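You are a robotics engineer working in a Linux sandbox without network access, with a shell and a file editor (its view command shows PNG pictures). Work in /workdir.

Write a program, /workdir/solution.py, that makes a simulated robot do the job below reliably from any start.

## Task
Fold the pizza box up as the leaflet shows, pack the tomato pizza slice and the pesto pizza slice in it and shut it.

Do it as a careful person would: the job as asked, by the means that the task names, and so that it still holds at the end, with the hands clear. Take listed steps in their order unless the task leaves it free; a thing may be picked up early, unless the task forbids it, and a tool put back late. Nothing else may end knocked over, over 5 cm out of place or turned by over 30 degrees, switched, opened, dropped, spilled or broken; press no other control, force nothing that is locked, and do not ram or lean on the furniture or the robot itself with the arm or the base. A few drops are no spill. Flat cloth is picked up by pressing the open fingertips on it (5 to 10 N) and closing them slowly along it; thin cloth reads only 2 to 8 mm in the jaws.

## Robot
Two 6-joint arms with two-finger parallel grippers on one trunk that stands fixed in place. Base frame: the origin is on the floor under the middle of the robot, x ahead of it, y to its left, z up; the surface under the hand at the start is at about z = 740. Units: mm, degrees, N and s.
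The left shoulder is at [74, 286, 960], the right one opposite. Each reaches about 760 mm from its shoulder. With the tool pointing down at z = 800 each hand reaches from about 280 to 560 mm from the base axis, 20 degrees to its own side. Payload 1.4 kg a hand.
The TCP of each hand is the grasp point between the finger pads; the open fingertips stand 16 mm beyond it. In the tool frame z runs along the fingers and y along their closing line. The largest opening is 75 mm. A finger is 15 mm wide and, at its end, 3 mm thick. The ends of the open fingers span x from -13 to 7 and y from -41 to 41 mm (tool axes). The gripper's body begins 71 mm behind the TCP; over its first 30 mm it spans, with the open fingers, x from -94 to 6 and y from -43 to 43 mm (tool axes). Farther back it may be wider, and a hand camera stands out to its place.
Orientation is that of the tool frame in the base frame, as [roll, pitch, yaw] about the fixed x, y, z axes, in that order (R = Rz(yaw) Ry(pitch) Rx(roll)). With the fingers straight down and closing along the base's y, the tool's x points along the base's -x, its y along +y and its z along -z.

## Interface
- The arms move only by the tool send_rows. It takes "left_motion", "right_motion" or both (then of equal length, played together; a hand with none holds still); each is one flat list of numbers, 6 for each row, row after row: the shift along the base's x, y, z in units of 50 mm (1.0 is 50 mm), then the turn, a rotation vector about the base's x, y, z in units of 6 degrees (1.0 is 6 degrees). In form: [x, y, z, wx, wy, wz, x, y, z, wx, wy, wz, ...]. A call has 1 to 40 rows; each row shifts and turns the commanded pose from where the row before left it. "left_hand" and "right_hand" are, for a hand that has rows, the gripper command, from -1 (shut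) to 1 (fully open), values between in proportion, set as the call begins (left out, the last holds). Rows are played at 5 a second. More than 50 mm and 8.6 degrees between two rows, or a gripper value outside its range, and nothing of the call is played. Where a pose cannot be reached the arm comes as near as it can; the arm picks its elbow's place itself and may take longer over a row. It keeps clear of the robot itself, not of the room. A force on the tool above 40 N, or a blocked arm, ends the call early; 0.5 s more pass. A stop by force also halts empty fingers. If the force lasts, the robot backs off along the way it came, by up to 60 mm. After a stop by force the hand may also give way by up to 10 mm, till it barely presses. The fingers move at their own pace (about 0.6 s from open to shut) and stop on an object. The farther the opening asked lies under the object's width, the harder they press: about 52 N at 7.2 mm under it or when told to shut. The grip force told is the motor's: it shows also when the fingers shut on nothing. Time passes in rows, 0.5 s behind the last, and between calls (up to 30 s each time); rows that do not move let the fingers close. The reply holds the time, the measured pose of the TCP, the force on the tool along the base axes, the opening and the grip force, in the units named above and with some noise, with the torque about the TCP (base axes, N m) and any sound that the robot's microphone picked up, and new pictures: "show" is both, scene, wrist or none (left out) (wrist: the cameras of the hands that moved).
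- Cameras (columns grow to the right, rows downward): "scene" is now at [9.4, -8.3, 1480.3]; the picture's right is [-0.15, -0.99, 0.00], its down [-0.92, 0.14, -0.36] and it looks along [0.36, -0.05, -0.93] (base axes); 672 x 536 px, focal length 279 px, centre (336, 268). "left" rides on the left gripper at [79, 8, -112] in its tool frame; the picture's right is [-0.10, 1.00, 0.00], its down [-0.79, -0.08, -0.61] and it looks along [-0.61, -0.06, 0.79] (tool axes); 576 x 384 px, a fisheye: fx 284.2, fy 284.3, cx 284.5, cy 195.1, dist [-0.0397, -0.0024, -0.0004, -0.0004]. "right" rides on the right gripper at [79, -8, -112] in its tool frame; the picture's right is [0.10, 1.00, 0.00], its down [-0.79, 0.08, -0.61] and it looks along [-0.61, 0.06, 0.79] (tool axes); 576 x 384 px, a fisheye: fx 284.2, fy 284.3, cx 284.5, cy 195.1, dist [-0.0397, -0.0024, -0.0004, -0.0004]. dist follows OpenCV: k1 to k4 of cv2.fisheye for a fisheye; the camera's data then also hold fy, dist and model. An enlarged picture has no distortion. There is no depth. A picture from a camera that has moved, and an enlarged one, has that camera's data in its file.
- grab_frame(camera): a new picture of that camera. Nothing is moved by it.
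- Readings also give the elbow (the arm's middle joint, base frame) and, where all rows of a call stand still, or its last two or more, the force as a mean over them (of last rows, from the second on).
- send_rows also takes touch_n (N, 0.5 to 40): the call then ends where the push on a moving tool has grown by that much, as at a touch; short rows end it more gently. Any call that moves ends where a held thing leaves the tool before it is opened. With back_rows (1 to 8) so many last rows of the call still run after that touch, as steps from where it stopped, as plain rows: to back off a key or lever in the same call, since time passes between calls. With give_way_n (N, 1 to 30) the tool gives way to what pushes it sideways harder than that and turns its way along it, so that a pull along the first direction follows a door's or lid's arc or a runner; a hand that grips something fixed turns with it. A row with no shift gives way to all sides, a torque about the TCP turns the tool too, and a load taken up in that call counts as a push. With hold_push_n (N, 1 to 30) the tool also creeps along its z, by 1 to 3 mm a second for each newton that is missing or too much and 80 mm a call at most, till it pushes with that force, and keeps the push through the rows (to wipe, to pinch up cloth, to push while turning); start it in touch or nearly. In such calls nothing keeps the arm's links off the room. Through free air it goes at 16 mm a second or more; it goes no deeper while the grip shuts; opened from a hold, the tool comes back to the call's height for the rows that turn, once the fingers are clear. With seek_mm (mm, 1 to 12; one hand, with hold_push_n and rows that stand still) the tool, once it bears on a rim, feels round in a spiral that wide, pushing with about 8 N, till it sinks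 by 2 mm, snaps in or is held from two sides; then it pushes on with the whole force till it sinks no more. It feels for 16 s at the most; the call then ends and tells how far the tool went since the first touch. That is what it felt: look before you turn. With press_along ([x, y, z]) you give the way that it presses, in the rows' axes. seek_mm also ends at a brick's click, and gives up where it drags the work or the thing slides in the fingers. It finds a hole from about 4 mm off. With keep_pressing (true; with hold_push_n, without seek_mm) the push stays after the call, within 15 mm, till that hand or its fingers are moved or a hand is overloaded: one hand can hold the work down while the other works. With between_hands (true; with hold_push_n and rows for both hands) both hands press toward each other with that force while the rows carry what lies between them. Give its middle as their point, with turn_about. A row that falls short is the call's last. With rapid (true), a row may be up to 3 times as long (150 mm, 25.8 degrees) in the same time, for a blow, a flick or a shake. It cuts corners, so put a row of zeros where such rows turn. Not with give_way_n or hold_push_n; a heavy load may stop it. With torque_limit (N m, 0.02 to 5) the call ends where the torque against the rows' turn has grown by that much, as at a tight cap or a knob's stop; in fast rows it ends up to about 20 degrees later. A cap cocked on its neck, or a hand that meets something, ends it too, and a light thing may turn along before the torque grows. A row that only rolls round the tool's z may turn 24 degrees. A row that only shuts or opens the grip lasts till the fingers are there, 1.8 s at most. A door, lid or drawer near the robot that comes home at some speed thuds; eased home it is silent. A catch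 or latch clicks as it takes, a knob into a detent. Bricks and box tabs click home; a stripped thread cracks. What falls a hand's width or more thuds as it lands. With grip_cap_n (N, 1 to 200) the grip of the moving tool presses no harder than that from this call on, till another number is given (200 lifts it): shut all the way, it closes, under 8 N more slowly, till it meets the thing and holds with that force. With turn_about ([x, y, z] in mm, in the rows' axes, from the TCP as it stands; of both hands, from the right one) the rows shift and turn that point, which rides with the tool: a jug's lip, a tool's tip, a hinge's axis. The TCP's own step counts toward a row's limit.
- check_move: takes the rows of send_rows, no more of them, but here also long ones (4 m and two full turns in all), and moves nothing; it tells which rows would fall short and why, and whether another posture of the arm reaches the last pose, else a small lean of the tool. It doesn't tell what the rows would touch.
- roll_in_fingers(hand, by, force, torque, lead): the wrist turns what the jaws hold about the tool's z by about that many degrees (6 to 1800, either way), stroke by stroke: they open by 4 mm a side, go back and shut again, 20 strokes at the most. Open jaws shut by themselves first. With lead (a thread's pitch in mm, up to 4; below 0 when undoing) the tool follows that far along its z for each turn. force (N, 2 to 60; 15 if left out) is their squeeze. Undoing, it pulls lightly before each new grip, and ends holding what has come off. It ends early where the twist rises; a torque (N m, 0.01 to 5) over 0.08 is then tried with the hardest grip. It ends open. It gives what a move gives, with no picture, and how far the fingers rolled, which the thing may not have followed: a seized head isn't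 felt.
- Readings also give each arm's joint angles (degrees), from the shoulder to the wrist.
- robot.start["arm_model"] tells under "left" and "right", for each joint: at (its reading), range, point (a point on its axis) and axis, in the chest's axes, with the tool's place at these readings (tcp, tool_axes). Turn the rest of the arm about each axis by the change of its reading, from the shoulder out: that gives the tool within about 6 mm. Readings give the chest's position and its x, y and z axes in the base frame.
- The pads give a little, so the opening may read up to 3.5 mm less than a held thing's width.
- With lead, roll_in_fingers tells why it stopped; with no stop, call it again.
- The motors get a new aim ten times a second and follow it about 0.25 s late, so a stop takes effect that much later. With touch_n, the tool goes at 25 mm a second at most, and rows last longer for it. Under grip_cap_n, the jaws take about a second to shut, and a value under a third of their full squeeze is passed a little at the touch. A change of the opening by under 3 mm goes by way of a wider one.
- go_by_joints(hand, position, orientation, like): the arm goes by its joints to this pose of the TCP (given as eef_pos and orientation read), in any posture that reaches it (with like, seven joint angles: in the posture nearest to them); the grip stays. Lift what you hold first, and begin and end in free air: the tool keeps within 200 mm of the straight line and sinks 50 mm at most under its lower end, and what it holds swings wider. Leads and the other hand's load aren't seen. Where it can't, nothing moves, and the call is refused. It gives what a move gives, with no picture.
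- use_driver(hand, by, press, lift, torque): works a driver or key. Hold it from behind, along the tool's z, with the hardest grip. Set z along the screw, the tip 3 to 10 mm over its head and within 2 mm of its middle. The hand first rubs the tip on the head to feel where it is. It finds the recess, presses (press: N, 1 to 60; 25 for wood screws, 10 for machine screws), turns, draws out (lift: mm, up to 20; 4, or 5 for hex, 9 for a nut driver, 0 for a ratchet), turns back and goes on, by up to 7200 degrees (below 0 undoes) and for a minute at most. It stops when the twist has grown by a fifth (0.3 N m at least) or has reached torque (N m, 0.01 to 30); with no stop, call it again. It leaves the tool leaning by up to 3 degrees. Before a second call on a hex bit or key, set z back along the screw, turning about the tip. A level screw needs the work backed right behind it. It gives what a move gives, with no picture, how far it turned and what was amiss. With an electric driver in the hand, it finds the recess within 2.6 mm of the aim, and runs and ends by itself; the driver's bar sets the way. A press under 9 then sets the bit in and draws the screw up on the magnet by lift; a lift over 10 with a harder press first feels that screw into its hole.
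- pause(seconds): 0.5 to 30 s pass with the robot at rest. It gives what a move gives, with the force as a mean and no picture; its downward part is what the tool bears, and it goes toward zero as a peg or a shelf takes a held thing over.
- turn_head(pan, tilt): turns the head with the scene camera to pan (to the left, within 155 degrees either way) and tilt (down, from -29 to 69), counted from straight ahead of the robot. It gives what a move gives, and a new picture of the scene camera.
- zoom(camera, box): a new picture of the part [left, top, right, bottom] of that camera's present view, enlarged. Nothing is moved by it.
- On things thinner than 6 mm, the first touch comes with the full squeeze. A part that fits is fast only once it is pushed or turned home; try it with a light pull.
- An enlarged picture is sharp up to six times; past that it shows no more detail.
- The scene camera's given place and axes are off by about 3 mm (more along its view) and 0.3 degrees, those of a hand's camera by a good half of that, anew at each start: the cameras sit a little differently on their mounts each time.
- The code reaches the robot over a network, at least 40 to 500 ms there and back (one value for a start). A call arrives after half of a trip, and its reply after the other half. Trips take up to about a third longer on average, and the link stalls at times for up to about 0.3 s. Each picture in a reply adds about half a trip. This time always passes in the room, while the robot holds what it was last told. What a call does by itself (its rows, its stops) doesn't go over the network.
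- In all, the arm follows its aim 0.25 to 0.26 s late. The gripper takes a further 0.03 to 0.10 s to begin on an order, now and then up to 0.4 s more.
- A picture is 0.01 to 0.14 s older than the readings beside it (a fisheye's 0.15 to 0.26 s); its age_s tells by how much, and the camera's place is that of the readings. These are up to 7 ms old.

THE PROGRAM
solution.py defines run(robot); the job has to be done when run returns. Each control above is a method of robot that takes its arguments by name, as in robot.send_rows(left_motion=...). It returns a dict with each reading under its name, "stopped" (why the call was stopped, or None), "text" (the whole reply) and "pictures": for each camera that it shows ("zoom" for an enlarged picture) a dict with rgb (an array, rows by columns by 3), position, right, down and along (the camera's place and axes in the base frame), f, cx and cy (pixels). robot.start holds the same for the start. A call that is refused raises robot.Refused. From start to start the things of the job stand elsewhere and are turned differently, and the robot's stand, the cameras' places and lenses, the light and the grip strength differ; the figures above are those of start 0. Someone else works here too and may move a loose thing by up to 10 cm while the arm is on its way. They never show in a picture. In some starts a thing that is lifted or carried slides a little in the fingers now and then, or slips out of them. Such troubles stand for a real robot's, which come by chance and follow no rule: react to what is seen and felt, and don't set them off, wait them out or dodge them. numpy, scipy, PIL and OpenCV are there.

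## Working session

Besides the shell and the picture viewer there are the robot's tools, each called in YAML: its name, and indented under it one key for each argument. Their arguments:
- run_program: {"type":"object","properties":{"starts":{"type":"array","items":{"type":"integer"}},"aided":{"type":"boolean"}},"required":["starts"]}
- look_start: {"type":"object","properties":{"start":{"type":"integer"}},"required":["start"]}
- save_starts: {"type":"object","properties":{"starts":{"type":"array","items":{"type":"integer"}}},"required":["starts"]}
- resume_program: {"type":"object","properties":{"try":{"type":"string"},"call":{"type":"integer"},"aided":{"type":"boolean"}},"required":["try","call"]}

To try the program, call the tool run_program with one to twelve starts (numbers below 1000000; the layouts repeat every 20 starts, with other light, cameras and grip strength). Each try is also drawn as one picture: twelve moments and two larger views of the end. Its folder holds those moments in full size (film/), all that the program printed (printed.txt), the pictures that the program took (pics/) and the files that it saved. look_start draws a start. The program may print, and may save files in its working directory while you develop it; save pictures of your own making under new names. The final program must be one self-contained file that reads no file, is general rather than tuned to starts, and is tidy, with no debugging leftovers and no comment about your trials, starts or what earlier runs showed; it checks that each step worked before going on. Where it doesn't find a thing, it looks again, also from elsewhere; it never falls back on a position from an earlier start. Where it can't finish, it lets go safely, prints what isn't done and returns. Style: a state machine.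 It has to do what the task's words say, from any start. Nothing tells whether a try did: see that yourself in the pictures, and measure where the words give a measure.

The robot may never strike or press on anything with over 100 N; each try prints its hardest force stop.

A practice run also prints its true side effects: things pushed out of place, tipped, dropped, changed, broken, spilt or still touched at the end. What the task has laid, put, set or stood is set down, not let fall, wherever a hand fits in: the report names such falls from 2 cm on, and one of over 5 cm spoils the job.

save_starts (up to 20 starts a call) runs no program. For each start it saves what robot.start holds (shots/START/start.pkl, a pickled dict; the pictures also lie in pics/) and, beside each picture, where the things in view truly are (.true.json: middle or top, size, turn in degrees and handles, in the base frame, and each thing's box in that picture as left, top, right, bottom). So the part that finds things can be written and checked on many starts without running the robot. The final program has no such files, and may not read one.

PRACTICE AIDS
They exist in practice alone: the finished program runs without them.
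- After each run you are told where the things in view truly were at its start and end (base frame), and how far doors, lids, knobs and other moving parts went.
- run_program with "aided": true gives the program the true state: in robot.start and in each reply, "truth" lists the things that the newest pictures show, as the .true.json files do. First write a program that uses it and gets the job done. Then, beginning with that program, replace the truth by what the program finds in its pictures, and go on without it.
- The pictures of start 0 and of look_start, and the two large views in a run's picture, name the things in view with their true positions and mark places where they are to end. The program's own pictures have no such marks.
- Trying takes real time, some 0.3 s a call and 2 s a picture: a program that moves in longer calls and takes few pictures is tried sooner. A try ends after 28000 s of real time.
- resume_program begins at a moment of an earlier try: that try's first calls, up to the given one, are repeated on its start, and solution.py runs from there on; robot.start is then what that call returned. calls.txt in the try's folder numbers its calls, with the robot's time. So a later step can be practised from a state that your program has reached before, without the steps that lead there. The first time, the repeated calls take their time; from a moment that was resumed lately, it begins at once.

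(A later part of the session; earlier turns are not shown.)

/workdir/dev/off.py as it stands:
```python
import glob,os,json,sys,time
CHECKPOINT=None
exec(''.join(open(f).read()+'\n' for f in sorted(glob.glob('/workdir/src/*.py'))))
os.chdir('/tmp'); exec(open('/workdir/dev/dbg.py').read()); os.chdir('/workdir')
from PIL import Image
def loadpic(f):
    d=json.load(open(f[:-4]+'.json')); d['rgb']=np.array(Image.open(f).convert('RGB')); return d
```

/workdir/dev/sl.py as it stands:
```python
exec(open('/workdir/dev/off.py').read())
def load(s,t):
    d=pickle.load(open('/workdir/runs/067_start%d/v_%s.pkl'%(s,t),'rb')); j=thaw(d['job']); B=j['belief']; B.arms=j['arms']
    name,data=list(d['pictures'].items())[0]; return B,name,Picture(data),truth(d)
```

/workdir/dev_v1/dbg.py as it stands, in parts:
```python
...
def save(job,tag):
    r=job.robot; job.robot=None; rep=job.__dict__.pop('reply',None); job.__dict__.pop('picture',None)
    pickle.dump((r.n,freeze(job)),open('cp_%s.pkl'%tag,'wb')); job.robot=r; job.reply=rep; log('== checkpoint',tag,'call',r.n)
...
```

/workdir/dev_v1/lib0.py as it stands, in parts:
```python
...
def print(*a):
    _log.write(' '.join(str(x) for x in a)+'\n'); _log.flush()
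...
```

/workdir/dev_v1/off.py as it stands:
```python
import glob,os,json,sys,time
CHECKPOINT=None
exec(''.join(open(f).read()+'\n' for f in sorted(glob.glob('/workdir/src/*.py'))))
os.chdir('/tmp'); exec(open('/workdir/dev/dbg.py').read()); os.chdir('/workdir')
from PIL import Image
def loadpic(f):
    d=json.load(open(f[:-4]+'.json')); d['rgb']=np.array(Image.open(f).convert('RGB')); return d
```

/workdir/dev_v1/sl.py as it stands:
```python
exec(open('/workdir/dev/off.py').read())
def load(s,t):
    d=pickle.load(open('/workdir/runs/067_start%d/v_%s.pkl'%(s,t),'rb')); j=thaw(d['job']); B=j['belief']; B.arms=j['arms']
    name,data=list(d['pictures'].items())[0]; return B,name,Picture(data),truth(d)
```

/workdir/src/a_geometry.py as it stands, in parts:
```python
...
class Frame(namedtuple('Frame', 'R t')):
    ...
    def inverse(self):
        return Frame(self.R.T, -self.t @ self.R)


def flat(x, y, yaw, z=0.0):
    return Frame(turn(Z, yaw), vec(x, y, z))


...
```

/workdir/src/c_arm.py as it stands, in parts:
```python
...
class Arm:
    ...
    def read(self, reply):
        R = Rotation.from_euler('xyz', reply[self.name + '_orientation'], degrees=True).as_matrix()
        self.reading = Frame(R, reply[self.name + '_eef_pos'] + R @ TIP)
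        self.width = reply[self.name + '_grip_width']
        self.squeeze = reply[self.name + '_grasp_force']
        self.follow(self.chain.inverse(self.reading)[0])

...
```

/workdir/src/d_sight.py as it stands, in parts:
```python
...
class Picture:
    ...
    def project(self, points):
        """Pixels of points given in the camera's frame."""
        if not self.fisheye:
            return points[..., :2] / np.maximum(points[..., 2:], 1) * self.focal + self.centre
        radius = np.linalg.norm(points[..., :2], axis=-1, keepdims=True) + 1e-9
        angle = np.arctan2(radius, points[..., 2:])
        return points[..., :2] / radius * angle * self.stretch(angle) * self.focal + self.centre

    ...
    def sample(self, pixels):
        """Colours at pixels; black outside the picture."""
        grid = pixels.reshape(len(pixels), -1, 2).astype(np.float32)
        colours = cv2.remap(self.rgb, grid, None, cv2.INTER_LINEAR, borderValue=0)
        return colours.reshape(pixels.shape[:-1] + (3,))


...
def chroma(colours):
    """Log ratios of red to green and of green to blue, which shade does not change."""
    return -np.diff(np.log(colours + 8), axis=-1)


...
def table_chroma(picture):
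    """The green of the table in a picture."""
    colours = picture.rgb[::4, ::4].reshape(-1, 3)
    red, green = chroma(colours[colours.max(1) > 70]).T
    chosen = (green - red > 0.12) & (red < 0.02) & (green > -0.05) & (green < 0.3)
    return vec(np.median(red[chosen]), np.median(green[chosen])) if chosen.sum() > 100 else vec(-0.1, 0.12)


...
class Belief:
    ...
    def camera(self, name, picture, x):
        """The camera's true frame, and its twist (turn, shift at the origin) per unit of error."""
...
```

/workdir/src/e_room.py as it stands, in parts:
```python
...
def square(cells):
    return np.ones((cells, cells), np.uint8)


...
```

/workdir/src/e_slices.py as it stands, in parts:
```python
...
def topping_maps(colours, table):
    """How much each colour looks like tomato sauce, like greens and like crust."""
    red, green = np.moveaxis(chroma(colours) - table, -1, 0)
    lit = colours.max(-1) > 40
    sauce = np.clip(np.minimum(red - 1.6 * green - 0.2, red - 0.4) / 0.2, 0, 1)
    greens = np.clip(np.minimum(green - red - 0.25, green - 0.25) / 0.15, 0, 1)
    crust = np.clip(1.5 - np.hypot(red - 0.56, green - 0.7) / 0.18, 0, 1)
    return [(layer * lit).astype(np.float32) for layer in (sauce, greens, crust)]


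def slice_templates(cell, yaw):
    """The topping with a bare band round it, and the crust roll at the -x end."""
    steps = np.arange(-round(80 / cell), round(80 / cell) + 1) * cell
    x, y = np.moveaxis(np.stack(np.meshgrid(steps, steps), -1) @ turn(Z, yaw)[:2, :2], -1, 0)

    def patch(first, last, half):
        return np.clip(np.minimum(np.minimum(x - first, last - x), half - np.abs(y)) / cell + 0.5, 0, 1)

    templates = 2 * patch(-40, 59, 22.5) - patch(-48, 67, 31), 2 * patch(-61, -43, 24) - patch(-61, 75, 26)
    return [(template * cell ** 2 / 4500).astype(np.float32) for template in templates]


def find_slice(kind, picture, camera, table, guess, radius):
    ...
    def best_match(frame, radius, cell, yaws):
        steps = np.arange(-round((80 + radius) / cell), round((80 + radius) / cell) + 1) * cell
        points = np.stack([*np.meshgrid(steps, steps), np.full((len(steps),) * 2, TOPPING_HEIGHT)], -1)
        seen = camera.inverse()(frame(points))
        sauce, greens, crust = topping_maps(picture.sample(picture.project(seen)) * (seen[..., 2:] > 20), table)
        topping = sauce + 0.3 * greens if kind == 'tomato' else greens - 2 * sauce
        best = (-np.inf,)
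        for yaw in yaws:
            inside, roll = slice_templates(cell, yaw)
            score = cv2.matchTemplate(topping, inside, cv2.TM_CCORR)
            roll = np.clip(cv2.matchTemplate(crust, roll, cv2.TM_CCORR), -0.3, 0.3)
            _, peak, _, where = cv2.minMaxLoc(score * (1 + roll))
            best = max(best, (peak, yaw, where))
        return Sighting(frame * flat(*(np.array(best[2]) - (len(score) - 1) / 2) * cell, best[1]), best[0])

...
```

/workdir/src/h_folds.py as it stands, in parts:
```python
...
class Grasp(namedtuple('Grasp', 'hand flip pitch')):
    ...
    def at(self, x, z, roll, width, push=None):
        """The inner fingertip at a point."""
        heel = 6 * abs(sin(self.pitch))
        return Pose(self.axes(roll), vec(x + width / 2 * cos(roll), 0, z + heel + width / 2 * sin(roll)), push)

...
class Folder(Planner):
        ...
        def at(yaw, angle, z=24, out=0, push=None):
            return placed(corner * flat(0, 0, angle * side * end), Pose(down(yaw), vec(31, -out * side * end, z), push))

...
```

View /tmp/a.png

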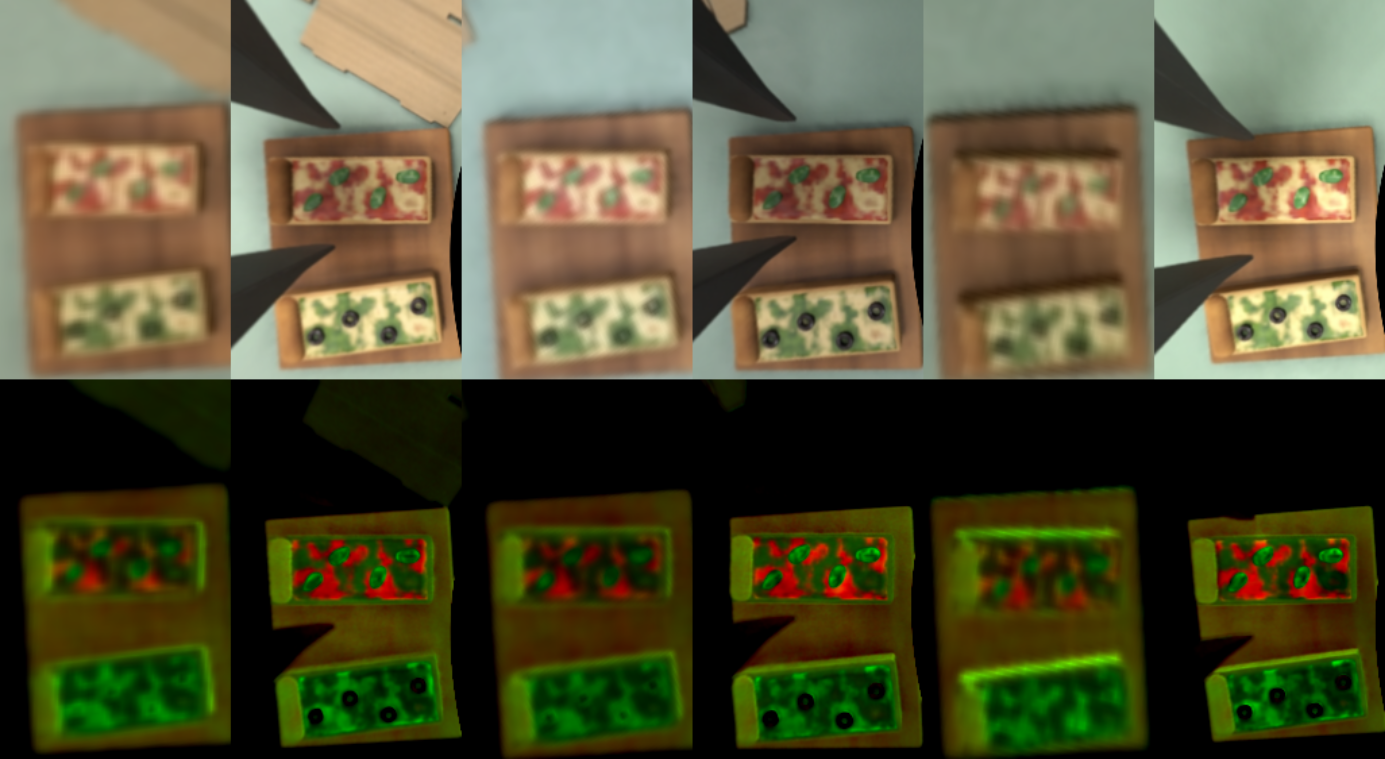

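```bash
cd /workdir; cat > t/s3.py <<'E'
exec(open('/workdir/dev/sl.py').read())
H={k:[] for k in('tomato','pesto')}; im=np.zeros((2,260,360,3))
for s in (0,1,2,3,4,5,7,8,9,10):
  for i,tag in enumerate(('scene','low0','low1','held')):
    B,n,p,T=load(s,tag); tab=table_chroma(p); cam=B.camera(n,p,B.x)[0]
    for c,kind in enumerate(SLICES+('box',)):
        if kind=='box':
            if tag!='scene': continue
            F=B.box; 
        else:
            if tag!='scene' and SLICES[tag[-1]!='0']!=kind: continue
            t=T[kind+' pizza slice']; F=flat(*t['centre'][:2],t['yaw'],t['foot_top_z'][0])
        pts=np.stack([*np.meshgrid(np.arange(-25,45,2.),np.arange(-12,13,2.)),np.full((13,35),14.)],-1); u=(chroma(p.sample(p.project(cam.inverse()(F(pts)))))-tab).reshape(-1,2)
        if kind=='box': print('card',np.median(u,0).round(2).tolist(),end=' ')
        np.add.at(im[int(i>0),:,:,c],(np.clip((200-u[:,1]*200).astype(int),0,259),np.clip((u[:,0]*200+120).astype(int),0,359)),1)
im=np.hstack([np.clip(cv2.GaussianBlur(i,(0,0),1)*500,0,255) for i in im]).astype(np.uint8)
for o in(0,360):
    im[::40,o:o+360:4]=160; im[::4,o:o+360:40]=160; im[200,o:o+360]=255; im[:,o+120]=255
Image.fromarray(cv2.resize(im,None,fx=1.7,fy=1.7)).save('/tmp/a.png')
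E
cd t; python3 s3.py
```

```text
card [0.27, 0.18] card [0.27, 0.19] card [0.26, 0.18] card [0.28, 0.17] card [0.27, 0.17] card [0.26, 0.18] card [0.27, 0.19] card [0.27, 0.19] card [0.27, 0.17] card [0.29, 0.17] 
```

View /tmp/a.png

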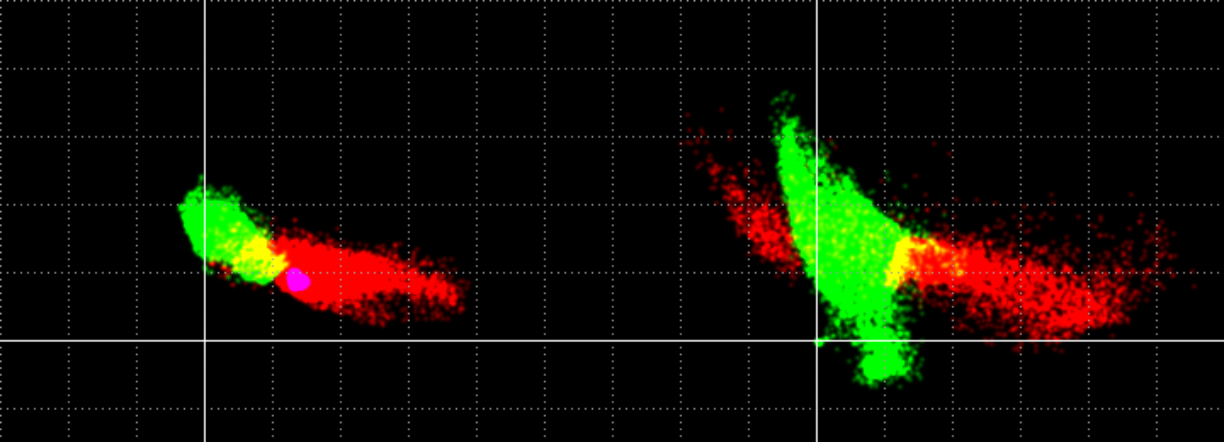

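```bash
cd /workdir; python3 - <<'E'
s=open('src/e_slices.py').read()
s=s.replace("""    sauce = np.clip(np.minimum(red - 1.6 * green - 0.2, red - 0.4) / 0.2, 0, 1)
    greens = np.clip(np.minimum(green - red - 0.25, green - 0.25) / 0.15, 0, 1)
    crust = np.clip(1.5 - np.hypot(red - 0.56, green - 0.7) / 0.18, 0, 1)
    return [(layer * lit).astype(np.float32) for layer in (sauce, greens, crust)]""",
"""    sauce = np.minimum(red - green - 0.28, red - 0.47) / 0.12
    greens = np.minimum(green - red - 0.03, green - 0.15) / 0.1
    crust = np.minimum(red - 0.35, green - 0.28) / 0.06
    return [(np.clip(layer, 0, 1) * lit).astype(np.float32) for layer in (sauce, greens, crust)]""")
s=s.replace("""        topping = sauce + 0.3 * greens if kind == 'tomato' else greens - 2 * sauce
""","""        near_sauce = cv2.dilate(cv2.blur(sauce, (3, 3)), square(round(20 / cell)))
        topping = sauce + greens * near_sauce if kind == 'tomato' else greens * (1 - near_sauce)
""")
s=s.replace("""            score = cv2.matchTemplate(topping, inside, cv2.TM_CCORR)
            roll = np.clip(cv2.matchTemplate(crust, roll, cv2.TM_CCORR), -0.3, 0.3)
            _, peak, _, where = cv2.minMaxLoc(score * (1 + roll))
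""","""            score = cv2.matchTemplate(topping, inside, cv2.TM_CCORR)
            _, peak, _, where = cv2.minMaxLoc(score * (1 + cv2.matchTemplate(crust, roll, cv2.TM_CCORR)))
""")
s=s.replace("2 * patch(-40, 59, 22.5) - patch(-48, 67, 31), 2 * patch(-61, -43, 24) - patch(-61, 75, 26)","2 * patch(-40, 59, 22.5) - patch(-48, 67, 31), patch(-61, -43, 24)")
open('src/e_slices.py','w').write(s)
E
cd t; python3 s1.py
```

```text
0  st(-4,-1,4|0.11) sp(-2,-5,0|0.73) ht(6,-1,-4|0.50) lt(7,0,-3|0.50) hp(7,-2,-4|0.72) lp(7,-2,-4|0.65) hp(9,-1,-4|0.51) 0.1s
1  st(-5,-2,0|0.12) sp(-4,-4,0|0.75) ht(4,7,1|0.47) lt(5,7,1|0.44) hp(7,6,1|0.71) lp(8,5,1|0.70) hp(10,6,1|0.53) 0.1s
2  st(1,1,1|0.15) sp(1,-1,0|0.74) ht(-1,14,3|0.45) lt(0,13,4|0.44) hp(-2,15,4|0.65) lp(-3,12,4|0.56) hp(1,12,4|0.52) 0.1s
3  st(1,2,-6|0.12) sp(0,0,1|0.67) ht(-1,14,-2|0.45) lt(1,11,-2|0.45) hp(-15,10,-3|0.69) lp(-14,7,-3|0.65) hp(-14,6,-3|0.56) 0.1s
4  st(2,1,2|0.17) sp(4,0,0|0.69) ht(7,6,0|0.53) lt(6,5,0|0.52) hp(11,0,0|0.74) lp(9,-1,0|0.71) hp(9,0,0|0.57) 0.2s
5  st(0,0,3|0.20) sp(-1,1,0|0.73) ht(1,-9,1|0.49) lt(1,-8,2|0.51) hp(0,-8,2|0.77) lp(2,-8,2|0.77) hp(6,-6,2|0.68) 0.1s
7  st(0,6,1|0.20) sp(0,3,0|0.77) ht(-12,2,-1|0.51) lt(-10,2,-2|0.50) hp(-12,-3,-1|0.76) lp(-11,-2,-1|0.66) hp(-12,-3,-1|0.47) 0.1s
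8  st(-3,11,9|0.11) sp(-4,6,0|0.70) ht(8,-7,-1|0.49) lt(9,-6,-1|0.50) hp(11,-11,-1|0.69) lp(13,-9,-1|0.62) hp(32,-8,178|0.34) 0.2s
9  st(-5,10,7|0.13) sp(-6,9,0|0.61) ht(16,9,3|0.50) lt(14,10,3|0.49) hp(14,-1,2|0.68) lp(11,0,2|0.63) hp(11,1,1|0.51) 0.1s
10  st(-4,-3,2|0.18) sp(-4,-5,2|0.68) ht(-1,7,2|0.48) lt(-1,7,2|0.48) hp(0,7,2|0.65) lp(1,7,2|0.64) hp(1,10,1|0.62) 0.1s
```

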